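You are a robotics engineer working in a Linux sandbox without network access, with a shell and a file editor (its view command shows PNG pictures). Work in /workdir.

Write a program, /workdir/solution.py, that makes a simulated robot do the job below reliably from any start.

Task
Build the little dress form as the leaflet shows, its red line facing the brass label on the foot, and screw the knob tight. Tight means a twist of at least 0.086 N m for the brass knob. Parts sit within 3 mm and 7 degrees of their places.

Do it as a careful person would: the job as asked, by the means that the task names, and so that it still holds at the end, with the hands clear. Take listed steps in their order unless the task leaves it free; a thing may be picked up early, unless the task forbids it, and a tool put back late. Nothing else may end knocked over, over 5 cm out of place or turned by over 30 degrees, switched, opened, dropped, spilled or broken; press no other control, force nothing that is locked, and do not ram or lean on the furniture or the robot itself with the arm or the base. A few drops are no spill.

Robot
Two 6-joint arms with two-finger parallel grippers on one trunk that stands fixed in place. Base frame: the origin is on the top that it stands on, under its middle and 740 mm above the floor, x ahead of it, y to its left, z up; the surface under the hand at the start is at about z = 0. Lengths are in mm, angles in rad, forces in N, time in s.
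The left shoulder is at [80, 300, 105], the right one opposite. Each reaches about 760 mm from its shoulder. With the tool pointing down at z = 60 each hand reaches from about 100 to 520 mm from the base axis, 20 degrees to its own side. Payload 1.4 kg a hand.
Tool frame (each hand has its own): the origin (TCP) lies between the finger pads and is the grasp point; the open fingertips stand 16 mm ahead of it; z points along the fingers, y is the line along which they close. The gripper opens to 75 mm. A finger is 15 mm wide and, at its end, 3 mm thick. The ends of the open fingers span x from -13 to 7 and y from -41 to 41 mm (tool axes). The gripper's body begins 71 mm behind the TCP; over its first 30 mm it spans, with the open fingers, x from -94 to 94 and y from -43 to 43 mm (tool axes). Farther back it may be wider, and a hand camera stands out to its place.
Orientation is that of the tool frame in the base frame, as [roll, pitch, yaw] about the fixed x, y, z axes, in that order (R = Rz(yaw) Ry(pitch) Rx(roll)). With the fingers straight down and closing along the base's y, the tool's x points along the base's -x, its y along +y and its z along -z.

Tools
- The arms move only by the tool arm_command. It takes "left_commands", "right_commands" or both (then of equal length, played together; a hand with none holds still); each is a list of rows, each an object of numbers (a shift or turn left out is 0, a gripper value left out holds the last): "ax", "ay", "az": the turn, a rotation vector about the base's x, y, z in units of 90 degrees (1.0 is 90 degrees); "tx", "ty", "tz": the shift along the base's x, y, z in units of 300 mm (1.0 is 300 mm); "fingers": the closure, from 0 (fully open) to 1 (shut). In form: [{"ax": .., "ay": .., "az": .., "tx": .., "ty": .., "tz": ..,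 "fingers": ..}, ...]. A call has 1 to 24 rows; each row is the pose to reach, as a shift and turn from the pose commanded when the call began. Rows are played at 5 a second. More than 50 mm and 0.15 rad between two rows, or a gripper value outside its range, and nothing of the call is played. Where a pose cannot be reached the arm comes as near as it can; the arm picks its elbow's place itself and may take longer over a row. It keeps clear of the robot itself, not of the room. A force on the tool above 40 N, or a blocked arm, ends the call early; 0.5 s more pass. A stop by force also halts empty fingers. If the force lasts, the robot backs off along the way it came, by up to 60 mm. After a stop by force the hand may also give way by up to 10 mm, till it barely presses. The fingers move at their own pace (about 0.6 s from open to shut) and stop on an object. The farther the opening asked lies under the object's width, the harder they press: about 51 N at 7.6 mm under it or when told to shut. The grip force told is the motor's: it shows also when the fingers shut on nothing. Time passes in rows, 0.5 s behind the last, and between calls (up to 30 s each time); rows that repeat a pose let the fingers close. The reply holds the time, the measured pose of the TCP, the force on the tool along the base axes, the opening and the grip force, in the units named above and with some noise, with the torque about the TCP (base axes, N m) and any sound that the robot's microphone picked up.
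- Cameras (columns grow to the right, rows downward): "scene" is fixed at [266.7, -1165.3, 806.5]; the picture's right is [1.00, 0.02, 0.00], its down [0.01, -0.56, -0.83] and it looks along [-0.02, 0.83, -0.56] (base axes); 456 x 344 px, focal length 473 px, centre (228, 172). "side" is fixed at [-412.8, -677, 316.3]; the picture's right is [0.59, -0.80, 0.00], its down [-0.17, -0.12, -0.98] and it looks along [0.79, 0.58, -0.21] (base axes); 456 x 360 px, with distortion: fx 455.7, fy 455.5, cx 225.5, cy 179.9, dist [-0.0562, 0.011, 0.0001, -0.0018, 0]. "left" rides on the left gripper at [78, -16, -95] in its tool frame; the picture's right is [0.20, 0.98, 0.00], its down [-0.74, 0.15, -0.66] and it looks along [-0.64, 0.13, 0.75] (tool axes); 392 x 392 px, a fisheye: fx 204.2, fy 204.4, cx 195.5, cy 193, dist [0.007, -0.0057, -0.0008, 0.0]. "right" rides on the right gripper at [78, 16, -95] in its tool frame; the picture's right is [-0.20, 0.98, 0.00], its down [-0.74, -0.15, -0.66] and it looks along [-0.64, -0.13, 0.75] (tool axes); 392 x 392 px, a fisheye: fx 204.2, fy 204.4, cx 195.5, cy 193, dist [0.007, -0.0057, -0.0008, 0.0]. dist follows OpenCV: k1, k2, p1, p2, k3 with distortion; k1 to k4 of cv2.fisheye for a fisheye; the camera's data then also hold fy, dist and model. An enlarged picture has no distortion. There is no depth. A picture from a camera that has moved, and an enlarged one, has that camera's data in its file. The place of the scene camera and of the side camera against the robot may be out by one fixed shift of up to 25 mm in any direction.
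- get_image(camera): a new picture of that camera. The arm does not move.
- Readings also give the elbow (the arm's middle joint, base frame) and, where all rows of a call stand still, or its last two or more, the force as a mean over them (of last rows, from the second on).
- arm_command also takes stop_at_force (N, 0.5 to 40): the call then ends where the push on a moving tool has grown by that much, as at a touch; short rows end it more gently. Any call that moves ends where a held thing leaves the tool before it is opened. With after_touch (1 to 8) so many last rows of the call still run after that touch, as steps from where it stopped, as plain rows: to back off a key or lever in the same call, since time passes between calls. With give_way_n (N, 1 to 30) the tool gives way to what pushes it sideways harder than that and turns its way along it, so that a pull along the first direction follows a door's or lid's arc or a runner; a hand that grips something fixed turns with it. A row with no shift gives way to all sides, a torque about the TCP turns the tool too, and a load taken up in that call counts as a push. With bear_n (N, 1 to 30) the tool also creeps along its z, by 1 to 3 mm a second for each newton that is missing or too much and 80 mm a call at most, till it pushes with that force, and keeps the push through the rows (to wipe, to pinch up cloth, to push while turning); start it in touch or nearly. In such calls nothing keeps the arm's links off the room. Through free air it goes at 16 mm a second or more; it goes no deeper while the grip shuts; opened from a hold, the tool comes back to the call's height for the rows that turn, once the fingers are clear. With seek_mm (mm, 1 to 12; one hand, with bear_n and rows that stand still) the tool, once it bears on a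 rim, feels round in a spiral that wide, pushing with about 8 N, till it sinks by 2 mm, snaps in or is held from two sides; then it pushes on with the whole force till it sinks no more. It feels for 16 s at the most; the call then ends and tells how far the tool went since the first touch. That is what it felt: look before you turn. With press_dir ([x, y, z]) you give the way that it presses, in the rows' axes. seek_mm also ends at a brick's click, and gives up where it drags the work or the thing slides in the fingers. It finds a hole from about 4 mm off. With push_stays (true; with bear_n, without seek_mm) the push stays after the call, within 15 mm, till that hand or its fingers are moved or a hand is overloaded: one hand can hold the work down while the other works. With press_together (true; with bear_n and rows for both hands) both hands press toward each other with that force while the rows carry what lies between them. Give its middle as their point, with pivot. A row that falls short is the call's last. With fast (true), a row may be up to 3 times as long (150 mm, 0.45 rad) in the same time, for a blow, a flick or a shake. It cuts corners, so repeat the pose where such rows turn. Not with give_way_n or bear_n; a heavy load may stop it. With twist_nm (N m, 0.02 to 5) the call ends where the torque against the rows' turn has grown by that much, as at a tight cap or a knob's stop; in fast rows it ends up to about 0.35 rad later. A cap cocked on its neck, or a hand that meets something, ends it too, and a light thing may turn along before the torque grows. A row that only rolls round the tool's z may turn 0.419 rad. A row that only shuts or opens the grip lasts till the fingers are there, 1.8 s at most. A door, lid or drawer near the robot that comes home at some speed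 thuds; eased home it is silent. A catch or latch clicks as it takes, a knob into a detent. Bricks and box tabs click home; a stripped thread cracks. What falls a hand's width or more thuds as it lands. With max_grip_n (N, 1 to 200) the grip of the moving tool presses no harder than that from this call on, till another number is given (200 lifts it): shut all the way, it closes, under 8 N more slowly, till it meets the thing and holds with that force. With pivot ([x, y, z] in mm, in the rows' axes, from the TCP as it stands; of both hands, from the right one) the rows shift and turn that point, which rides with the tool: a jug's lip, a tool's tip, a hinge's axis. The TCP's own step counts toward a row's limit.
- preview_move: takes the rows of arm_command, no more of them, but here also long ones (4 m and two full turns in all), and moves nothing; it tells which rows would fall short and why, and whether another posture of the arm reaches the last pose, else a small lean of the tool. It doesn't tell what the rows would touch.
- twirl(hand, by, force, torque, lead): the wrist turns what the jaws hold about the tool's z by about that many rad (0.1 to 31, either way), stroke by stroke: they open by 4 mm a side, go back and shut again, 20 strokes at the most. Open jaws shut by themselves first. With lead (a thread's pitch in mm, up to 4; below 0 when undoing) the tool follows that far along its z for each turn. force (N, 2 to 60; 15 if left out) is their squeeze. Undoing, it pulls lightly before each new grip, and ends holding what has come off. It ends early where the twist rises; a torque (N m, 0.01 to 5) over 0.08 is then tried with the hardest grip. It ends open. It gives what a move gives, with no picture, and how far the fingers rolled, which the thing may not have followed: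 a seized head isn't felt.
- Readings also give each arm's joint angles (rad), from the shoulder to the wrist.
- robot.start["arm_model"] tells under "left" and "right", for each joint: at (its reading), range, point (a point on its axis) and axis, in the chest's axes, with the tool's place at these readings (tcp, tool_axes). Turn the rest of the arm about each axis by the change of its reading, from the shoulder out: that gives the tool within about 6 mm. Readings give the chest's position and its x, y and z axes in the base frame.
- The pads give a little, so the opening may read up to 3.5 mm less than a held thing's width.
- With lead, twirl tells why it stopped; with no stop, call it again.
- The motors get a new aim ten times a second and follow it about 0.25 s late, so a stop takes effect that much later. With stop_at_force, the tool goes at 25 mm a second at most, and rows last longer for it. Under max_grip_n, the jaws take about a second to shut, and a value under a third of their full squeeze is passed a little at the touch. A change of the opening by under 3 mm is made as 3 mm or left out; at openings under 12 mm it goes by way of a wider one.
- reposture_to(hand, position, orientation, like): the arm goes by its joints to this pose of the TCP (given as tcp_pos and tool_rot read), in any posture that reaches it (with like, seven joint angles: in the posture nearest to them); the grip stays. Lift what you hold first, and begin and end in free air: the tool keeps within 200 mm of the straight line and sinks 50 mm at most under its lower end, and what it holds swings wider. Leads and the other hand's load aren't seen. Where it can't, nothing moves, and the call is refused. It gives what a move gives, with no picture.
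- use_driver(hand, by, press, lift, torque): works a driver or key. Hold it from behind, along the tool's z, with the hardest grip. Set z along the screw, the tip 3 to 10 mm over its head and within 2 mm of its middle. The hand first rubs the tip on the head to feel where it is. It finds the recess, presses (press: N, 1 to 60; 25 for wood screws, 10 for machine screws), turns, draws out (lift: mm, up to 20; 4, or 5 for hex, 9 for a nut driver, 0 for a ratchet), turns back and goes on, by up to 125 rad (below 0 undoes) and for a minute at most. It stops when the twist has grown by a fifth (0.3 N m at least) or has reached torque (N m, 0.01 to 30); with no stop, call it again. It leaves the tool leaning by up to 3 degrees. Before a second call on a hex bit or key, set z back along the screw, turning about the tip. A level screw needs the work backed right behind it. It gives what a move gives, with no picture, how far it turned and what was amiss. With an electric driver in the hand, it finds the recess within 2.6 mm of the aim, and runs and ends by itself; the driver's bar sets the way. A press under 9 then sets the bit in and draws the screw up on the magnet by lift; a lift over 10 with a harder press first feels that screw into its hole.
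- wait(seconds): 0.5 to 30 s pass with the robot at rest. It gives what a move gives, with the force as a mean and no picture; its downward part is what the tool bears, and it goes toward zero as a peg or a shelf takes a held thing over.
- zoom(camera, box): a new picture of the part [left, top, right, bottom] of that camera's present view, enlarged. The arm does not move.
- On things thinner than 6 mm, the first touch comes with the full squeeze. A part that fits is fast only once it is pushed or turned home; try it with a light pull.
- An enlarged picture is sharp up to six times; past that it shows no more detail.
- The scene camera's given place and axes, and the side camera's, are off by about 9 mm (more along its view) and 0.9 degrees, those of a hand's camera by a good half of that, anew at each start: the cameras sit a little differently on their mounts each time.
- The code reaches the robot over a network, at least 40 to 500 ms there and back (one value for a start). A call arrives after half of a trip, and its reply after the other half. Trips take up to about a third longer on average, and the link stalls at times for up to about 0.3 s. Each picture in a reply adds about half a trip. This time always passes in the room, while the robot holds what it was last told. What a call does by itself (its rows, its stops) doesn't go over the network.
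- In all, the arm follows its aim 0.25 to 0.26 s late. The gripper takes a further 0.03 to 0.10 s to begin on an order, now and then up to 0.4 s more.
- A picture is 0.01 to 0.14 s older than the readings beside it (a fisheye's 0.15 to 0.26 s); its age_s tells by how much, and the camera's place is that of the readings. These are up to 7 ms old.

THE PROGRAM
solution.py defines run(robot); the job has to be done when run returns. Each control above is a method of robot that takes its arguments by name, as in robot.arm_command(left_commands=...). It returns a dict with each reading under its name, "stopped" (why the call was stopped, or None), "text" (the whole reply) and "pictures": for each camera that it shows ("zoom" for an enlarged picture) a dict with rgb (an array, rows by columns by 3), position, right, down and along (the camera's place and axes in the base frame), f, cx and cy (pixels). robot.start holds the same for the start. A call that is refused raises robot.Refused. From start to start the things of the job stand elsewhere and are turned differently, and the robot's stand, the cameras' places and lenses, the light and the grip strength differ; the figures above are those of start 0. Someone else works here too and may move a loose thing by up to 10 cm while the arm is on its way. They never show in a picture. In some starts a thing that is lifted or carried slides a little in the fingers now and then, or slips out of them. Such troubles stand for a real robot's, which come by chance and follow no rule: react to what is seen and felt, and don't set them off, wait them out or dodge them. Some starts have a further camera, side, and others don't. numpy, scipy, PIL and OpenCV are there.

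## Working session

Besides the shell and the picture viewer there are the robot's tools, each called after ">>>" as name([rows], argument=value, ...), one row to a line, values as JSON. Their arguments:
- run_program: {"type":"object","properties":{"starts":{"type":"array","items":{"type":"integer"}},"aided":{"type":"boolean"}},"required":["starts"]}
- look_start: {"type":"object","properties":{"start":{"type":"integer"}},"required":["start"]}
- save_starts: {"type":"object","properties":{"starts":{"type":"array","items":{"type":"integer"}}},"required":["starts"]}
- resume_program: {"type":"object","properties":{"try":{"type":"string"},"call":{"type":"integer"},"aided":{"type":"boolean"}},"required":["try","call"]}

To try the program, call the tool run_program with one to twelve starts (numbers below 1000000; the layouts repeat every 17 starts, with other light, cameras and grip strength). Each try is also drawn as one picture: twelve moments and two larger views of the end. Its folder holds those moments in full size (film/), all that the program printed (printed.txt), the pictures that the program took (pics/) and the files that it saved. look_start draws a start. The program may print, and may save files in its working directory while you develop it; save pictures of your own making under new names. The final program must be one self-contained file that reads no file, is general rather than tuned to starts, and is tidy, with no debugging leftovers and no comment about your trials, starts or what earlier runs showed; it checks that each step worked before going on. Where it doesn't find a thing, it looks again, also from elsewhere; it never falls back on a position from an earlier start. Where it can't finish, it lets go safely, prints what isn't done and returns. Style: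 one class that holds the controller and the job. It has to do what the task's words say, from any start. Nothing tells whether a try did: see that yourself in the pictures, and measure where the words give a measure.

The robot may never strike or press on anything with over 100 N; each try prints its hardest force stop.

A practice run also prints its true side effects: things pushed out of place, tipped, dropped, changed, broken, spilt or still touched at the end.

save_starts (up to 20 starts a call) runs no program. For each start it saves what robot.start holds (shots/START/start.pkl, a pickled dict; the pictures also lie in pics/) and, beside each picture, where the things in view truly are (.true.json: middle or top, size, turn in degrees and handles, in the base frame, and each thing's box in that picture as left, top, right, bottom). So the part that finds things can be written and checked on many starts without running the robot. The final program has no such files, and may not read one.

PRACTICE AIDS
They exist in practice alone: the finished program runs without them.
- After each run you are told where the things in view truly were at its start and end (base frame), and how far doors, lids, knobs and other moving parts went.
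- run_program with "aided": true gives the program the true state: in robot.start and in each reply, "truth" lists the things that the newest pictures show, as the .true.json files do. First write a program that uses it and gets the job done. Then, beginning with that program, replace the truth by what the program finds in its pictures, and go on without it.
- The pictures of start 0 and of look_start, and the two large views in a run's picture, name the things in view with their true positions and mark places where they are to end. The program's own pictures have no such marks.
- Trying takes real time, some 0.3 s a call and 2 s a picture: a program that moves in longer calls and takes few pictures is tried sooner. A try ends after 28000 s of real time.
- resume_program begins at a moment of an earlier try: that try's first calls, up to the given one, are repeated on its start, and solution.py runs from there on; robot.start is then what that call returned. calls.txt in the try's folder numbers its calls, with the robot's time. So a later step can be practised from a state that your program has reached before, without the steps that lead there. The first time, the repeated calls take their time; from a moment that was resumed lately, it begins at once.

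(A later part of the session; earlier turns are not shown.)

```bash
cd /workdir; cat src/c_shape.py
```

```text
# ---------------------------------------------------------------- shape models

def oval(power=2.0, count=40):
    """Unit outline of a superellipse; its last and first points lie either side of the front."""
    t = (np.arange(count) + 0.5) * 2 * np.pi / count - np.pi / 2
    c = np.c_[np.cos(t), np.sin(t)]
    return c / ((np.abs(c) ** power).sum(1) ** (1 / power))[:, None]


def oblong(bevel_x=1e-3, bevel_y=1e-3):
    """Unit outline of a rectangle with cut corners."""
    x, y = 1 - bevel_x, 1 - bevel_y
    return np.array([[x, -1], [1, -y], [1, y], [x, 1], [-x, 1], [-1, y], [-1, -y], [-x, -1]])


def loft(rings, paints, outline, creases=(), stripe=None):
    """A nearly convex solid through the rings, with one paint for each band from bottom to top."""
    rings = np.array([list(r) + [r[1], 0, 0][len(r) - 2:] for r in rings], float)
    ends = rings[[0, -1]] * [1, 1e-3, 1e-3, 1, 1]
    z, a, b, y, x = np.vstack([ends[0], rings, ends[1]]).T[:, :, None]
    grid = np.stack([x + a * outline[:, 0], y + b * outline[:, 1], z + 0 * outline[:, 0]], -1)
    rows, count = grid.shape[:2]
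    paints = [paints] * (rows - 1) if isinstance(paints, str) else paints
    paint = np.repeat([[PAINT[p]] for p in paints], count, axis=1)
    if stripe:
        grid[1:stripe + 1, [0, -1], 0] = 2, -2
        paint[1:stripe, -1] = PAINT['red']
    after = np.roll(grid, -1, 1)
    normals = np.cross(after[:-1] - grid[1:], after[1:] - grid[:-1]).reshape(-1, 3)
    index = np.arange(rows * count).reshape(rows, count)
    around = np.stack([index[1:-1], np.roll(index, -1, 1)[1:-1], index[:-2], index[1:-1]], -1).reshape(-1, 4)
    upward = np.stack([index[:-1], index[1:], np.roll(index, 1, 1)[:-1], index[:-1]], -1).reshape(-1, 4)
    edges = np.vstack([around, upward])
    points, paint = grid.reshape(-1, 3), paint.ravel()
    marked = paint[edges[:, 2]] != paint[edges[:, 3]]
    marked[:len(around)] |= np.isin(around[:, 0] // count - 1, creases)
    planes = ConvexHull(points).equations
    middle = (points.min(0) + points.max(0)) / 2
    return Record(points=points, normals=unit(normals), areas=np.linalg.norm(normals, axis=1) / 2, paints=paint,
                  centres=((grid[:-1] + grid[1:] + after[:-1] + after[1:]) / 4).reshape(-1, 3),
                  ends=edges[:, :2], faces=edges[:, 2:], marked=marked, middle=middle,
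                  half=points.max(0) - middle,
                  planes=planes[np.unique(np.round(planes * [12, 12, 12, 1]), axis=0, return_index=True)[1]],
                  radius=np.linalg.norm(points - middle, axis=1).max())


def part_shapes():
    """The solids that make up each part."""
    def tenon(z):
        return loft([(z, 10.95, 5.95), (z + 8.5, 10.95, 5.95), (z + 9.05, 10.35, 5.35)], 'wood', oblong(0.06, 0.1))

    def bored(hole, rings, paint, crease=True):
        return loft([(0, hole)] + rings + [(rings[-1][0], hole)], ['hole'] + [paint] * (len(rings) + 1) + ['hole'],
                    oval(2, 32), [len(rings)] if crease else [])

    shapes = {name: [loft(rings, ['cream'] * 3 + [paint] * 2, oval(2.39), stripe=4), tenon(rings[-1][0])]
              for name, (paint, rings) in SECTIONS.items()}
    shapes['foot'] = [loft([(0.3, 59.7), (15.5, 59.7), (16.4, 58.7), (19.5, 54.3)], 'iron', oval(2, 64)),
                      loft([(19.5, 4.82), (82.4, 4.82), (83, 4.2)], 'steel', oblong(0.1, 0.1)),
                      loft([(20.5, 22.4, 5.83, -41.65), (20.6, 22.4, 5.83, -41.65)], 'label', oblong())]
    shapes['ring'] = [bored(7.3, [(0, 24), (3.8, 26.85), (12.4, 27), (18, 23.1)], 'felt')]
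    shapes['sleeve'] = [loft([(0, 15.95), (4.9, 15.95), (8, 13.55)], 'brown', oval(2, 32)),
                        loft([(8, 13.55), (14, 15.9), (19, 16), (24, 15.4), (28, 13.55)], 'brown', oval(2, 32)),
                        loft([(28, 13.55), (30.9, 15.95), (36, 16), (36, 7.35)], ['brown'] * 4 + ['hole'],
                             oval(2, 32), [2])]
    shapes['plate'] = [loft([(0, 39.95, 26.95), (13, 39.95, 26.95)], 'brown', oval(2.39), [1]), tenon(13)]
    shapes['shoulder'] = [loft(SHOULDER, 'cream', oval(2.38), stripe=6),
                          loft([(31, 2.76), (69.9, 2.76), (70.5, 2.16)], 'steel', oval(2, 12))]
    shapes['neck'] = [bored(3.3, [(0, 14.85), (6, 13.8), (12, 13.2), (18, 13.1)], 'cream')]
    shapes['disc'] = [bored(3.25, [(0, 15.15), (8.5, 15.5), (9.9, 14.4)], 'brown', False)]
    shapes['knob'] = [loft([(0, 3.15), (0, 10.8), (15.5, 10.8), (16.8, 9.5)], ['hole'] + ['brass'] * 4, oval(2, 24)),
                      loft([(16.8, 2.9), (20.3, 7.1), (23, 7.2), (28, 2)], 'brass', oval(2, 16))]
    return shapes


def opening(width):
    """How far the jaws open to take something of that width."""
    return np.minimum(OPEN_GAP, width + 22)


def distance_to(solid, points):
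    """Roughly how far points (in its own frame) are from a solid."""
    offset, radius = np.abs(points - solid.middle), solid.half[:2].min()
    aside = np.linalg.norm((offset[..., :2] - solid.half[:2] + radius).clip(0), axis=-1) - radius
    above = offset[..., 2] - solid.half[2]
    return np.hypot(aside.clip(0), above.clip(0)) + np.maximum(aside, above).clip(max=0)


def filling(solid):
    """Balls that fill a solid."""
    lines = [np.linspace(-h, h, int(h / 9) + 1 + (h > 2)) for h in (solid.half - 8).clip(0)]
    points = solid.middle + np.stack(np.meshgrid(*lines), -1).reshape(-1, 3)
    return np.c_[points, np.full(len(points), 9)]


def hides(solid, eye, points, grow=-0.35):
    """Which of the points lie behind the solid, seen from the eye (all in its own frame)."""
    ray = points - eye
    t = np.clip(ray @ (solid.middle - eye) / (ray * ray).sum(1), 0, 1)
    near = np.linalg.norm(eye + t[:, None] * ray - solid.middle, axis=1) < solid.radius + max(grow, 0)
    hidden = np.zeros(len(points), bool)
    if near.any():
        slope = ray[near] @ solid.planes[:, :3].T
        cut = (grow - solid.planes[:, 3] - solid.planes[:, :3] @ eye) / np.where(slope == 0, 1e-9, slope)
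        hidden[near] = np.where(slope < 0, cut, 0).max(1) < np.where(slope >= 0, cut, 1).min(1).clip(max=1)
    return hidden


def edge_samples(solid, eye, spacing):
    """Points on the outline and the marked lines as seen from the eye, about `spacing` rad apart."""
    facing = (solid.normals * unit(eye - solid.centres)).sum(1)[solid.faces]
    rim = (facing[:, 0] > 0) != (facing[:, 1] > 0)
    chosen = np.flatnonzero(rim | (solid.marked & (facing.min(1) > 0.12)))
    a, b = solid.points[solid.ends[chosen, 0]], solid.points[solid.ends[chosen, 1]]
    run = np.r_[0, np.cumsum(np.linalg.norm(unit(a - eye) - unit(b - eye), axis=1))]
    stops = np.arange(spacing / 2, run[-1], spacing)
    k = np.searchsorted(run, stops) - 1
    share = ((stops - run[k]) / (run[k + 1] - run[k]))[:, None]
    edge = chosen[k]
    faces = np.where((facing[edge, 0] > 0)[:, None], solid.faces[edge], solid.faces[edge, ::-1])
    along = unit(b - a)[k]
    across = solid.centres[faces[:, 1]] - solid.centres[faces[:, 0]]
    across -= along * (across * along).sum(1, keepdims=True)
    return dict(point=a[k] + share * (b - a)[k], along=along,
                outward=unit(np.where(rim[edge, None], solid.normals[faces].sum(1), across)),
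                inner=solid.paints[faces[:, 0]], outer=np.where(rim[edge], -1, solid.paints[faces[:, 1]]))


# ---------------------------------------------------------------- pictures

def log_colour(rgb):
    return np.log(cv2.GaussianBlur(rgb.astype(np.float32), (0, 0), 0.6) + 8) @ OPPONENT.T


def as_picture(data, table):
    """A hand camera's picture with its lens, and its colours against the table's."""
    return Record(rgb=data['rgb'], colour=(log_colour(data['rgb']) - table).astype(np.float32),
                  focal=np.array([data['f'], data.get('fy', data['f'])]),
                  centre=np.array([data['cx'], data['cy']]) - 0.5, size=np.array(data['rgb'].shape[1::-1]),
                  lens=[*data['dist'][::-1], 1] if data.get('model') == 'fisheye' else None)


def project(picture, points):
    """Pixels of points given in the camera's frame."""
    if picture.lens is None:
        return points[..., :2] / np.maximum(points[..., 2:], 1) * picture.focal + picture.centre
    r = np.linalg.norm(points[..., :2], axis=-1, keepdims=True) + 1e-9
    t = np.arctan2(r, points[..., 2:])
    return points[..., :2] * t * np.polyval(picture.lens, t * t) / r * picture.focal + picture.centre


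def rays(picture, pixels):
    xy = (pixels - picture.centre) / picture.focal
    if picture.lens is None:
        return unit(np.c_[xy, np.ones(len(xy))])
    r = t = np.linalg.norm(xy, axis=1) + 1e-9
    for _ in range(4):
        t = r / np.polyval(picture.lens, t * t)
    return np.c_[xy * (np.sin(t) / r)[:, None], np.cos(t)]


def shows(picture, pixels, border=3):
    inside = ((pixels > border) & (pixels < picture.size - 1 - border)).all(-1)
    if picture.lens is not None:
        inside &= np.linalg.norm(pixels - picture.centre, axis=-1) < FISHEYE_RIM - border
    return inside


def sample(image, pixels):
    flat = pixels.reshape(len(pixels), -1, 2).astype(np.float32)
    found = cv2.remap(image, flat, None, cv2.INTER_LINEAR, borderMode=cv2.BORDER_REPLICATE)
    return found.reshape(pixels.shape[:-1] + image.shape[2:])


def misfit(colour, paint):
    """Squared distance of (n, m, 3) colours from one paint, or from n paints."""
    d = (colour - PAINT_MEAN[paint][..., None, :]) @ np.swapaxes(PAINT_WHITEN[paint], -1, -2)
    return (d * d).sum(-1)


def likeness(colour, paint):
    return 1 / (1 + (misfit(colour, paint) / 9) ** 3)


def find_edges(picture, edges, reach):
    """The likeliest edges along each normal: their offsets in pixels and their scores."""
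    gap = 3 if picture.lens is None else 2
    steps = np.arange(-reach - gap - 1, reach + gap + 2)
    side = edges.normal[:, None, ::-1] * [1, -1]
    line = edges.pixel[:, None] + steps[:, None] * edges.normal[:, None]
    colour = sum(sample(picture.colour, line + s * side) for s in (-1.2, 0, 1.2)) / 3
    first = likeness(colour, edges.inner)
    second = np.where((edges.outer < 0)[:, None], 1 - 0.7 * first, likeness(colour, edges.outer))
    light = np.exp(colour[..., :1] * 0.5)
    tone = np.concatenate([light * 2, colour[..., 1:] * light * [1.2, 1.6]], -1)
    slope = np.linalg.norm(tone[:, 2:] - tone[:, :-2], axis=-1)[:, gap - 1:1 - gap]
    left, mid, right = slope[:, :-2], slope[:, 1:-1], slope[:, 2:]
    score = (mid > left) * (mid >= right) * mid ** 2 / (mid ** 2 + 0.08 ** 2) * (mid > 0.03)
    score *= first[:, 1:-2 * gap - 1] * second[:, 2 * gap + 1:-1] * shows(picture, line[:, gap + 1:-gap - 1], gap + 1)
    offset = steps[gap + 1:-gap - 1] + 0.5 * (left - right) / np.minimum(left - 2 * mid + right, -1e-6)
    best = np.argsort(-score, axis=1)[:, :4]
    return np.take_along_axis(offset, best, 1), np.take_along_axis(score, best, 1)
```

```bash
cd /workdir; cat src/d_core.py
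```

```text
def finger_shape():
    """The finger on the tool's +y side, with its pad at y = 0."""
    return loft([(z, a, b, b, x) for z, a, b, x in FINGER], 'black', oblong())


class DressForm:
    """Holds the robot's controller and does the job with it."""

    def __init__(self, robot):
        self.robot = robot
        self.reading = robot.start
        self.shapes = part_shapes()
        self.finger = finger_shape()
        self.random = np.random.default_rng(0)
        self.poses = {}  # in the base frame, or in the tool's frame while held
        self.holder = {}
        self.hints = {}
        self.built = ['foot']
        self.cards = []  # (x of the front edge, lowest y, highest y) of what stands at the far side
        self.slots = {name: slice(54 + 6 * i, 60 + 6 * i) for i, name in enumerate(ORDER)}
        self.cov = np.zeros((54 + 6 * len(ORDER),) * 2)
        self.arms = {}
        for i, hand in enumerate(SIDES):
            angles = self.read_angles(hand) - JOINT_PLAY
            self.arms[hand] = Record(errors=ARM_MEAN.copy(), slot=slice(27 * i, 27 * i + 27), angles=angles,
                                     goal=angles, aim=angles, heading=np.ones(6), table=None,
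                                     lag=np.outer([-1, 1], JOINT_LAG + JOINT_PLAY))
            self.cov[self.arms[hand].slot, self.arms[hand].slot] = np.diag(ARM_SPREAD ** 2)
            # The readings are zeroed in the home posture: there the fingertips are where they are read.
            tool, jacobian = self.tool(hand)
            miss = (tool_at(hand, angles) - tool)[:3, 3] @ tool[:3, :3]
            self.update(jacobian[:3], np.eye(3), miss)

    # ------------------------------------------------------------ the belief

    def tool(self, hand, camera=False):
        """Where a tool (or its camera) truly is, and how that depends on the filter's state."""
        arm = self.arms[hand]
        nudges = ARM_SPREAD * 1e-3
        errors = arm.errors + np.vstack([0 * nudges, np.diag(nudges)])
        frames = true_tool(hand, arm.angles, errors)
        if camera:
            frames = frames @ true_mount(hand, errors)
        jacobian = np.zeros((6, len(self.cov)))
        jacobian[:, arm.slot] = step_of(inverse(frames[0]) @ frames[1:]).T / nudges
        return frames[0], jacobian

    def part(self, name):
        """Where a part is in the base frame, and how that depends on the filter's state."""
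        own = np.eye(len(self.cov))[self.slots[name]]
        if name not in self.holder:
            return self.poses[name], own
        tool, jacobian = self.tool(self.holder[name])
        return tool @ self.poses[name], own + adjoint(inverse(self.poses[name])) @ jacobian

    def update(self, jacobian, information, pull):
        """A Kalman step for a measurement in information form."""
        cross = self.cov @ jacobian.T
        gain = cross @ inverse(np.eye(len(pull)) + information @ jacobian @ cross)
        change = gain @ pull
        self.cov -= gain @ information @ cross.T
        self.cov = (self.cov + self.cov.T) / 2
        for arm in self.arms.values():
            arm.errors += change[arm.slot]
        for name in self.poses:
            self.poses[name] = self.poses[name] @ pose(change[self.slots[name]])

    def believe(self, name, frame, spread, jacobian=None):
        """Sets a part's pose anew; with a jacobian it shares the errors of what it was derived from."""
        slot = self.slots[name]
        jacobian = np.zeros((6, len(self.cov))) if jacobian is None else jacobian
        rows = jacobian @ self.cov
        self.cov[slot], self.cov[:, slot] = rows, rows.T
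        self.cov[slot, slot] = rows @ jacobian.T + np.diag(np.square(spread))
        self.poses[name] = frame

    def doubt(self, name, spread):
        self.cov[self.slots[name], self.slots[name]] += np.diag(np.square(spread))

    def angles_to(self, hand, tool):
        """The readings at which the tool truly has these poses."""
        errors = self.arms[hand].errors
        angles = angles_for(hand, inverse(stand_of(hand, errors)) @ tool @ inverse(pose(errors[WOBBLE])))
        return angles - bent_by(errors, angles - bent_by(errors, angles))

    # ------------------------------------------------------------ moving

    def read_angles(self, hand):
        tool = at(*self.reading[hand + '_tcp_pos'])
        tool[:3, :3] = Rotation.from_euler('xyz', self.reading[hand + '_tool_rot']).as_matrix()
        joints = np.array(self.reading[hand + '_joint angles'])[[0, 1, 3, 4, 5, 6]]
        return joints + np.nan_to_num(angles_for(hand, tool) - joints).clip(-0.005, 0.005) / 2

    def gap(self, hand):
        return self.reading[hand + '_finger_gap']

    def take_reading(self, reply):
        self.reading = reply
        for hand, arm in self.arms.items():
            angles = self.read_angles(hand) - JOINT_PLAY * arm.heading
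            moved = np.abs(angles - arm.angles).max()
            arm.angles = angles
            if moved > 0:
                keep = 0.8 * np.exp(-moved / 0.3)
                index = np.arange(len(self.cov))[arm.slot][WOBBLE]
                arm.errors[WOBBLE] *= keep
                self.cov[index] *= keep
                self.cov[:, index] *= keep
                self.cov[index, index] += (1 - keep ** 2) * ARM_SPREAD[WOBBLE] ** 2

    def send(self, hand, aims, fingers=None, **options):
        """Plays joint aims as rows, one each; returns whether they all were reached."""
        arm = self.arms[hand]
        for first in range(0, len(aims), 21):
            start, frames = tool_at(hand, arm.aim), tool_at(hand, np.array(aims[first:first + 21]))
            steps = np.c_[(frames - start)[:, :3, 3] / 300, step_of(frames @ inverse(start))[:, 3:] / (90 * DEG)]
            rows = [dict(zip(('tx', 'ty', 'tz', 'ax', 'ay', 'az'), step.tolist())) for step in steps]
            if fingers is not None:
                for row in rows:
                    row['fingers'] = float(fingers)
            self.take_reading(self.robot.arm_command(**{hand + '_commands': rows}, **options))
            arm.aim = aims[first + len(rows) - 1]
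            if self.reading['stopped'] or 'out of reach' in self.reading['text']:
                self.regain(hand)
                return False
        return True

    def regain(self, hand):
        """Makes the arm's command known again, as it is lost when a call ends early."""
        arm = self.arms[hand]
        arm.aim = arm.goal = arm.angles.clip(JOINT_LOW + 0.01, JOINT_HIGH - 0.01)
        tool = tool_at(hand, arm.aim)
        try:
            self.take_reading(self.robot.reposture_to(
                hand=hand, position=tool[:3, 3].tolist(), like=np.insert(arm.aim, 2, 0).tolist(),
                orientation=Rotation.from_matrix(tool[:3, :3]).as_euler('xyz').tolist()))
        except self.robot.Refused:
            pass

    def follow(self, hand, path, pace=40.0, rest=1, learn=0.6, **options):
        """Moves through joint angles at `pace` mm a row, aiming ahead of each joint by its friction."""
        arm = self.arms[hand]
        begin, aims = arm.goal, [arm.aim]
        for goal in self.between(hand, [arm.goal, *path], pace)[1:]:
            arm.heading = np.where((arm.goal - goal) * arm.heading > 0.0015, -arm.heading, arm.heading)
            arm.goal = np.where((goal - arm.goal) * arm.heading > 0, goal, arm.goal)
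            aim = arm.goal + np.where(arm.heading > 0, arm.lag[1], arm.lag[0])
            aims.append(aim.clip(JOINT_LOW + 0.005, JOINT_HIGH - 0.005))
        aims = self.between(hand, aims, 47)[1:]
        if not self.send(hand, aims + aims[-1:] * rest, **options):
            return False
        if learn:
            miss = (arm.goal - arm.angles).clip(-0.012, 0.012)
            shared = min(0.6, np.abs(arm.goal - begin).max() / 0.4)
            arm.lag += learn * miss * np.where(np.outer([-1, 1], arm.heading) > 0, 1, shared)
            middle, width = arm.lag.mean(0), np.ptp(arm.lag, axis=0).clip(JOINT_LAG, 4 * JOINT_LAG)
            arm.lag = middle.clip(-0.03, 0.03) + np.outer([-0.5, 0.5], width)
            arm.goal = arm.goal - miss
        return True

    @staticmethod
    def between(hand, path, pace):
        """The path with enough joint angles put in for steps of at most `pace` mm."""
        dense = [path[0]]
        for a, b in zip(path, path[1:]):
            frames = tool_at(hand, np.linspace(a, b, 9))
            steps = step_of(inverse(frames[:-1]) @ frames[1:])
            length = 8 * np.linalg.norm(steps.reshape(-1, 2, 3) * [[1], [330]], axis=2).max()
            dense += list(np.linspace(a, b, int(length / pace) + 2)[1:])
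        return dense

    def line_to(self, hand, tool):
        """Joint angles along the straight way from where the tool is meant to be to that pose."""
        start = true_tool(hand, self.arms[hand].goal, self.arms[hand].errors)
        step = step_of(inverse(start) @ tool)
        count = int(max(np.linalg.norm(step[:3]) / 15, np.linalg.norm(step[3:]) / 0.08)) + 1
        return self.angles_to(hand, start @ pose(np.linspace(0 * step, step, count + 1)[1:]))

    def press(self, hand, direction, rows, force):
        """Lets the tool creep straight on, about 3 mm a row, till it pushes with that force; returns how far it went."""
        arm, start = self.arms[hand], self.tool(hand)[0]
        ends = tool_at(hand, self.angles_to(hand, at(*np.outer(direction, [0, 10])) @ start))[:, :3, 3]
        way = unit(ends[1] - ends[0])
        whole = self.send(hand, [arm.aim] * rows, bear_n=force, press_dir=way.tolist())
        went = (self.tool(hand)[0] - start)[:3, 3] @ direction
        if whole:
            arm.aim, arm.goal = angles_for(hand, at(*went * way) @ tool_at(hand, arm.aim)), arm.angles
        return went

    def set_jaws(self, hand, gap, force=200):
        rows = 3 if force > 100 else 7 if force > 8 else 14
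        return self.send(hand, [self.arms[hand].aim] * rows, np.clip(1 - gap / OPEN_GAP, 0, 1), max_grip_n=force)

    # ------------------------------------------------------------ looking

    def picture(self, hand, points=None):
        """A picture from a hand's camera: all of its view, or enlarged around points in the base frame."""
        arm = self.arms[hand]
        if points is None:
            data = self.robot.get_image(camera=hand)['pictures'][hand]
        else:
            pixels = project(arm.lens, carry(inverse(self.tool(hand, True)[0]), points))
            low, high = pixels.min(0).clip(0, arm.lens.size), pixels.max(0).clip(0, arm.lens.size)
            half = np.clip((high - low).max() / 2 + 5, 33, 130)
            middle = ((low + high) / 2).clip(half, arm.lens.size - half)
            data = self.robot.zoom(camera=hand, box=[*(middle - half).tolist(), *(middle + half).tolist()])
            data = data['pictures']['zoom']
        return as_picture(data, arm.table)

    def blockers(self, hand, skip=None):
        """The solids that may hide things from a camera, each with its pose in the camera's frame."""
        back = inverse(self.tool(hand, True)[0])
        found = [(self.finger, back @ self.tool(h)[0] @ at(y=side * self.gap(h) / 2) @ np.diag([1, side, 1, 1]), 1.2)
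                 for h in SIDES for side in (1, -1)]
        for name in self.poses:
            if name != skip:
                frame = back @ self.part(name)[0]
                found += [(solid, frame, 0.3) for solid in self.shapes[name]]
        return [(solid, inverse(frame), grow) for solid, frame, grow in found]

    @staticmethod
    def unblocked(points, blockers):
        free = points[:, 2] > 15
        for solid, back, grow in blockers:
            free &= ~hides(solid, back[:3, 3], carry(back, points), grow)
        return free

    def edges(self, name, frame, picture, blockers, count):
        """About `count` samples of a part's visible edges, for its pose in the camera's frame."""
        eye, solids = inverse(frame)[:3, 3], self.shapes[name]
        spacing = 9 * max(solid.radius for solid in solids) / np.linalg.norm(eye) / count
        for _ in range(2):
            found = []
            for solid in solids:
                samples = edge_samples(solid, eye, max(spacing, 1.5 / picture.focal[0]))
                free = np.ones(len(samples['point']), bool)
                for other in solids:
                    if other is not solid:
                        free &= ~hides(other, eye, samples['point'])
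                found.append({key: value[free] for key, value in samples.items()})
            found = {key: np.concatenate([f[key] for f in found]) for key in found[0]}
            seen = carry(frame, found['point'])
            free = shows(picture, project(picture, seen), 5)
            free[free] = self.unblocked(seen[free], blockers)
            if not 2 < free.sum() < count / 2:
                break
            spacing *= max(0.2, free.sum() / count)
        if free.sum() < 12:
            return None
        edges = Record(**{key: value[free] for key, value in found.items()}, share=free.mean())
        edges.pixel = project(picture, seen[free])
        slopes = np.stack([project(picture, seen[free] + 0.01 * axis) - edges.pixel for axis in frame[:3, :3].T], -1)
        normal = unit((slopes @ edges.along[..., None])[..., 0])[:, ::-1] * [1, -1]
        gradient = (normal[:, None] @ slopes)[:, 0] * 100
        sign = np.where((gradient * edges.outward).sum(1) < 0, -1, 1)[:, None]
        edges.normal = normal * sign
        edges.jacobian = np.c_[gradient, np.cross(edges.point, gradient)] * sign
        return edges

    def search(self, name, frame, cov, picture, blockers, tries=600):
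        """The likeliest change of a part's pose by its colours alone, with its score from 0 to 1."""
        edges = self.edges(name, frame, picture, blockers, 70)
        if edges is None:
            return np.zeros(6), 0.0
        size = np.ptp(edges.pixel, axis=0).max()
        values, vectors = np.linalg.eigh(cov)
        root = vectors * np.sqrt(values.clip(0))
        mean, scatter = np.zeros(6), 1.3 * np.eye(6)
        for width in (0.09, 0.05, 0.03):
            draws = mean + self.random.normal(size=(tries, 6)) @ scatter
            draws[0] = mean
            pixels = project(picture, carry(frame @ pose(draws @ root.T), edges.point)).swapaxes(0, 1)
            step = max(1.3, width * size) * edges.normal[:, None]
            inside, outside = sample(picture.colour, pixels - step), sample(picture.colour, pixels + step)
            beyond = np.where((edges.outer < 0)[:, None], 1 - likeness(outside, edges.inner),
                              likeness(outside, edges.outer))
            scores = (likeness(inside, edges.inner) * (0.3 + 0.7 * beyond)).mean(0)
            best = np.argsort(0.002 * (draws ** 2).sum(1) - scores)[:max(8, tries // 30)]
            mean = draws[best[0]]
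            scatter = np.linalg.cholesky(np.cov(draws[best].T) * 0.7 + 1e-6 * np.eye(6)).T
        return root @ mean, scores[best[0]]

    def match(self, name, frame, cov, picture, blockers, change):
        """Fits a part's edges to a picture, starting from a change of its pose."""
        scale = 1.0 if picture.lens is None else 0.6
        for reach, blur in ((9, 3.5), (5, 1.8), (4, 1.1)):
            edges = self.edges(name, frame @ pose(change), picture, blockers, 260)
            if edges is None:
                return None
            offsets, scores = find_edges(picture, edges, max(3, int(reach * scale)))
            blur, start, rows = max(0.8, blur * scale), change, np.arange(len(offsets))
            for _ in range(4):
                moved = edges.jacobian @ (change - start)
                weights = scores * np.exp(-0.5 * ((offsets - moved[:, None]) / blur) ** 2)
                best = weights.argmax(1)
                trust = weights[rows, best] / (weights.sum(1) + 0.08)
                weighted = edges.jacobian.T * trust / (2 * blur ** 2)
                information = weighted @ edges.jacobian
                pull = weighted @ (offsets[rows, best] + edges.jacobian @ start)
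                change = cov @ np.linalg.solve(np.eye(6) + information @ cov, pull)
        return Record(change=change, information=information, pull=pull, edges=edges, trust=trust,
                      quality=(trust > 0.4).mean(), share=edges.share)

    def in_view(self, name, hand):
        """A part's pose in a camera's frame, and how that depends on the filter's state."""
        (camera, of_camera), (part, of_part) = self.tool(hand, True), self.part(name)
        frame = inverse(camera) @ part
        return frame, of_part - adjoint(inverse(frame)) @ of_camera

    def measure(self, name, hand, picture, least=0.55):
        """Measures a part in a picture.  True if it is there, False if not, None if it is out of sight."""
        frame, jacobian = self.in_view(name, hand)
        cov, blockers = jacobian @ self.cov @ jacobian.T, self.blockers(hand, name)
        edges = self.edges(name, frame, picture, blockers, 70)
        if edges is None:
            return None
        unsure = np.sqrt(np.median(((edges.jacobian @ cov) * edges.jacobian).sum(1)))
        if edges.share < (0.25 if unsure > 3 else 0.05):
            return None
        starts = [np.zeros(6)] + ([self.search(name, frame, cov, picture, blockers)[0]] if unsure > 1.2 else [])
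        fits = [fit for start in starts if (fit := self.match(name, frame, cov, picture, blockers, start))]
        fit = max(fits, key=lambda f: f.quality, default=None)
        if fit is None or fit.quality < least:
            return False if edges.share > 0.25 else None
        soften = inverse(np.eye(6) + fit.information * SHAPE_SPREAD ** 2)
        self.update(jacobian, soften @ fit.information, soften @ fit.pull)
        return True

    def look_at(self, hand, names, points=None):
        """Measures parts in one enlarged picture, which shows these points or else the whole parts."""
        if points is None:
            points = np.vstack([self.corners(name) for name in names])
        picture = self.picture(hand, points)
        return [self.measure(name, hand, picture) for name in names]

    def corners(self, name, margin=4):
        points = np.vstack([solid.points for solid in self.shapes[name]])
        box = np.meshgrid(*zip(points.min(0) - margin, points.max(0) + margin))
        return carry(self.part(name)[0], np.stack(box, -1).reshape(-1, 3))
```

```bash
cd /workdir; cat src/e_plan.py
```

```text
    # ------------------------------------------------------------ finding free ways

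    @staticmethod
    def other(hand):
        return 'left' if hand == 'right' else 'right'

    def balls(self, hand, angles, gap=OPEN_GAP, loaded=True):
        """Where the balls of an arm, and of what it holds, truly are at these readings."""
        errors = self.arms[hand].errors
        load = [np.c_[carry(self.poses[name], balls[:, :3]), balls[:, 3]] for name, holder in self.holder.items()
                if holder == hand and loaded for balls in map(filling, self.shapes[name])]
        middles, radii = arm_balls(hand, angles + bent_by(errors, angles), gap, load)
        return carry(stand_of(hand, errors), middles), radii

    def clearance(self, hand, angles, gap=OPEN_GAP, near=None, moved=None, partner=None):
        """How far an arm stays from everything, for (n, 6) readings.

        `near` lists parts that the fingers are about to work on: they may then come close to those and
        to the table.  `moved` is a part to leave out, and `partner` the other arm's posture.
        """
        other = self.other(hand)
        read, radii = arm_balls(hand, angles, gap)
        least = np.minimum(ball_gaps(read[:, 11:], radii[11:], BODY_BALLS[:, :3], BODY_BALLS[:, 3]),
                           ball_gaps(read[:, 16:], radii[16:], read[:, 2:6], radii[2:6]))
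        middles, radii = self.balls(hand, angles, gap, near is None)
        middles, radii = middles[:, 4:], radii[4:]
        beside = self.balls(other, self.arms[other].angles if partner is None else partner)
        least = np.minimum(least, ball_gaps(middles, radii, *beside) - 8)
        allowed = np.zeros(len(radii))
        if near is not None:
            allowed[-2 * len(FINGER_BALLS):] = 12
        gaps = middles[..., 2] + allowed
        for front, low, high in self.cards:
            ahead = np.maximum(0.94 * (front - middles[..., 0]) + 0.34 * middles[..., 2], middles[..., 2] - 275)
            aside = np.abs(middles[..., 1] - (low + high) / 2) - (high - low) / 2
            gaps = np.minimum(gaps, np.hypot(ahead.clip(0), aside.clip(0)))
        for name, frame in self.poses.items():
            if name == moved or name in self.holder:
                continue
            close = ((middles - frame[:3, 3]) ** 2).sum(-1) < 170 ** 2
            local = carry(inverse(frame), middles[close])
            distance = np.min([distance_to(solid, local) for solid in self.shapes[name]], 0)
            if near is not None and name in near:
                distance += np.broadcast_to(allowed, close.shape)[close]
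            gaps[close] = np.minimum(gaps[close], distance)
        return np.minimum(least, (gaps - radii).min(-1))

    def route(self, hand, goal):
        """Joint angles that lead to the goal through free air, or None."""
        start, gap = self.arms[hand].goal, self.gap(hand)
        ends = self.clearance(hand, np.array([start, goal]), gap)

        def free(a, b):
            """Whether the straight ways from the postures a to b are free; near the ends they may be tight."""
            way = a[..., None, :] + np.linspace(0, 1, 22)[:, None] * (b - a)[..., None, :]
            needed = np.minimum(16, np.min([end - 1.5 + 25 * np.linalg.norm(way - angles, axis=-1)
                                            for end, angles in zip(ends, (start, goal))], 0))
            return (self.clearance(hand, way.reshape(-1, 6), gap).reshape(needed.shape) > needed).all(-1)

        if free(start, goal):
            return [goal]
        for spread in (0.15, 0.3, 0.5, 0.8):
            share = self.random.choice([0, 0.2, 0.5, 0.8, 1], (90, 1))
            stops = start + share * (goal - start) + spread * (self.random.normal(size=(90, 6)) - [0, 0.7, 0.5, 0, 0, 0])
            stops = stops[room_in_joints(stops) > 0.03]
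            stops = stops[self.clearance(hand, stops, gap) > 16]
            if not len(stops):
                continue
            first, last = stops[free(start, stops)], stops[free(stops, goal)]
            ways = sorted(([a, b, goal] for a in first for b in last),
                          key=lambda way: np.linalg.norm(np.diff([start] + way, axis=0), axis=1).sum())
            for way in ways[:25]:
                if free(way[0], way[1]):
                    return way
        return None

    def travel(self, hand, goal):
        way = self.route(hand, goal) if room_in_joints(goal) > 0.01 else None
        return way is not None and self.follow(hand, way, rest=2)

    def glide(self, hand, tool, pace=15.0, **options):
        """Moves the tool straight to a pose nearby."""
        way = self.line_to(hand, tool)
        return room_in_joints(way).min() > 0.005 and self.follow(hand, way, pace, **options)

    def park(self, hand):
        return np.abs(self.arms[hand].goal - PARKED).max() < 0.01 or self.travel(hand, PARKED)

    def settle(self, hand, tool, learn):
        """Comes down onto a pose with every joint arriving from one side, which makes friction repeatable."""
        goal, above = self.angles_to(hand, at(z=[0, 6]) @ tool)
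        heading = np.where(np.abs(goal - above) > 0.001, np.sign(goal - above), self.arms[hand].heading)
        back = goal - heading * np.maximum(np.abs(goal - above), 0.009)
        return room_in_joints(goal) > 0.005 and self.follow(hand, [back, back, goal], 6, learn=learn)

    def rate(self, hand, tools, lifts, gaps, **options):
        """From 0 to 1: how well an arm can take these tool poses, each raised by each of the lifts."""
        angles = self.angles_to(hand, at(z=lifts) @ tools[..., None, :, :])
        score = ((room_in_joints(angles).min(-1) - 0.03) / 0.15).clip(0, 1)
        gaps = np.broadcast_to(gaps, score.shape)
        for gap in np.unique(gaps):
            for i in range(len(lifts)):
                able = np.argwhere((score > 0) & (gaps == gap))
                for first in range(0, len(able), 400):
                    some = tuple(able[first:first + 400].T)
                    free = self.clearance(hand, angles[some][:, i], gap, partner=PARKED, **options)
                    score[some] = np.minimum(score[some], ((free - 1) / 10).clip(0, 1))
        return score * (1 - 0.05 * np.nan_to_num(np.abs(angles[..., 0, 4:] - JOINT_ZERO[4:]).sum(-1)))

    def viewpoint(self, hand, target, slopes, distances, prefer):
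        """Readings from which the hand's camera has a free sight of a point, or None.

        `prefer` scores (n, 3) unit directions from the point toward the camera.
        """
        grid = np.meshgrid(np.arange(0, 360, 15) * DEG, slopes, distances, [0.04, 0.2, 0.38], [-0.45, 0, 0.45])
        bearing, slope, distance, raised, aside = (g.ravel() for g in grid)
        toward = -pointing(bearing, 90 * DEG - slope)[:, :3, 2]
        tools = pointing(bearing + aside, 90 * DEG - slope - raised)
        eyes = target + toward * distance[:, None]
        tools[:, :3, 3] = eyes - tools[:, :3, :3] @ CAMERA_MOUNT[hand][:3]
        angles = self.angles_to(hand, tools)
        score = (prefer(toward) - distance / 500 - 0.2 * np.abs(aside) - 0.2 * np.abs(raised - 0.2)
                 - 0.04 * np.abs(np.nan_to_num(angles) - self.arms[hand].goal).max(1))
        able = np.flatnonzero(room_in_joints(angles) > 0.06)
        middles, radii = self.balls(self.other(hand), self.arms[self.other(hand)].angles, loaded=False)
        line = eyes[able, None] + np.linspace(0, 0.85, 12)[:, None] * (target - eyes[able, None])
        sight = ball_gaps(line, np.linspace(0, 22, 12), middles[:-2 * len(FINGER_BALLS)], radii[:-2 * len(FINGER_BALLS)])
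        able = able[sight > 0]
        able = able[np.argsort(-score[able])[:600]]
        able = able[self.clearance(hand, angles[able]) > 25] if len(able) else able
        return angles[able[0]] if len(able) else None

    # ------------------------------------------------------------ choosing grasps

    @staticmethod
    def grasps(name):
        """The ways to grip a part: the tool's poses in its frame, the widths, and how good they are."""
        z, y, width = GRIP[name]
        holds = [(z, y, width, yaw, 1) for yaw in ([0] if name in ROUND else [0, 180])]
        if name == 'shoulder':
            holds += [(55, 0, 5.5, yaw, 0.55) for yaw in range(0, 360, 30)]
        elif name not in ROUND:
            holds += [(HEIGHT[name] + 11.5, 0, 21.9 if yaw % 180 else 11.9, yaw, 0.7) for yaw in (0, 90, 180, 270)]
        tilts = np.arange(-135, 136, 3) if name == 'knob' else np.arange(-45, 70, 3 if name in ROUND else 6)
        z, y, width, yaw, worth, tilt = np.array([(*hold, tilt) for hold in holds for tilt in tilts]).T
        worth *= np.where(tilt < -45, 0.55, 1) * (1 - 0.002 * np.abs(tilt - (70 if name == 'knob' else 33)))
        return Record(tools=at(y=y, z=z) @ pointing(yaw * DEG, tilt * DEG) @ at(z=-9), widths=width, worth=worth)

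    @staticmethod
    def spins(name, frame):
        """The turns about its own axis that leave a part the same, and the jaws level."""
        if name not in ROUND:
            return np.array([0, np.pi] if name == 'plate' else [0])
        if abs(frame[2, 2]) < 0.8:
            return np.arctan2(frame[2, 1], frame[2, 0]) + np.array([0, np.pi])
        return np.arange(0, 360, 15) * DEG

    def seat(self, name):
        """Where a part belongs, with the height of its peg's tip above that."""
        peg = PEG[name]
        height = sum(HEIGHT[n] for n in ORDER[ORDER.index(peg):ORDER.index(name)])
        return self.poses[peg] @ at(z=height), PEG_TIP[peg] - height

    def rate_grasps(self, hand, name, frames, tools, widths, on_stack=False):
        """For each of (n, 4, 4) places of a part and each grasp: the score and the best spin."""
        spins = self.spins(name, frames[0])
        lifts = [0, self.seat(name)[1] + 12] if on_stack else [0, HOVER / 2, HOVER]
        score = self.rate(hand, frames[:, None, None] @ at(yaw=spins)[:, None] @ tools, lifts, opening(widths),
                          near=self.built[-2:] + [PEG[name]], moved=name)
        return score.max(1), spins[score.argmax(1)]

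    def free_places(self, name):
        """Poses in which a part may be set down on the table as it rests now, the roomiest first."""
        spots = np.stack(np.meshgrid(np.arange(210, 451, 30), np.arange(-450, 451, 30), 15), -1).reshape(-1, 3)
        room = np.min([distance_to(self.shapes[n][0], carry(inverse(frame), spots)) for n, frame in self.poses.items()
                       if n != name and n not in self.holder], 0)
        room = np.minimum(room, 90 - np.hypot(spots[:, 0] - 330, spots[:, 1] / 3) / 10)
        chosen = []
        for i in np.argsort(-room):
            if room[i] > 58 and len(chosen) < 8 and all(np.linalg.norm(spots[i] - spot) > 85 for spot in chosen):
                chosen.append(spots[i])
        lying = name == 'knob' and name not in self.holder and tilt_of(self.poses[name]) > 0.5
        yaws = np.arange(0, 360, 30) * DEG if lying or name not in ROUND else np.zeros(1)
        resting = at(z=GRIP[name][2] / 2, pitch=90 * DEG) if lying else np.eye(4)
        return np.array([at(*spot[:2], yaw=yaw) @ resting for spot in chosen for yaw in yaws])

    def plan(self, name):
        """The best next carry of a part: onto the stack, or to a place from where that is possible."""
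        grasps, frame = self.grasps(name), self.poses[name]
        take, give, plans = {}, {}, []

        def propose(score, hand, k, place, turn):
            spin = take[hand][1][0, k]
            plans.append(Record(score=score, hand=hand, grip=at(yaw=spin) @ grasps.tools[k], width=grasps.widths[k],
                                place=place if place is None else place @ at(yaw=turn - spin)))

        for hand in SIDES:
            take[hand] = self.rate_grasps(hand, name, frame[None], grasps.tools, grasps.widths)
            give[hand] = self.rate_grasps(hand, name, self.seat(name)[0][None], grasps.tools, grasps.widths, True)
            score = np.minimum(take[hand][0][0], give[hand][0][0]) * grasps.worth
            propose(score.max(), hand, score.argmax(), None, 0)
        places = self.free_places(name)
        if max(plan.score for plan in plans) < 0.5 and len(places):
            def through(hand, ends):
                """The score of each place with the best grasp that also suits the other end of the way."""
                ks = np.flatnonzero(ends > 0)
                ks = ks[np.argsort(-ends[ks] * grasps.worth[ks])][:40]
                if not len(ks):
                    return np.zeros((3, len(places)))
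                score, turns = self.rate_grasps(hand, name, places, grasps.tools[ks], grasps.widths[ks])
                score = np.minimum(score, ends[ks]) * grasps.worth[ks]
                best = score.argmax(1)
                return score.max(1), ks[best], turns[range(len(places)), best]

            onward = np.max([through(hand, give[hand][0][0])[0] for hand in SIDES], 0)
            for hand in SIDES:
                first, ks, turns = through(hand, take[hand][0][0])
                score = 0.75 * np.minimum(first, onward) ** 0.8 * np.maximum(first, onward) ** 0.2
                i = score.argmax()
                propose(score[i], hand, int(ks[i]), places[i], turns[i])
        best = max(plans, key=lambda plan: plan.score)
        return best if best.score > 0 else None
```

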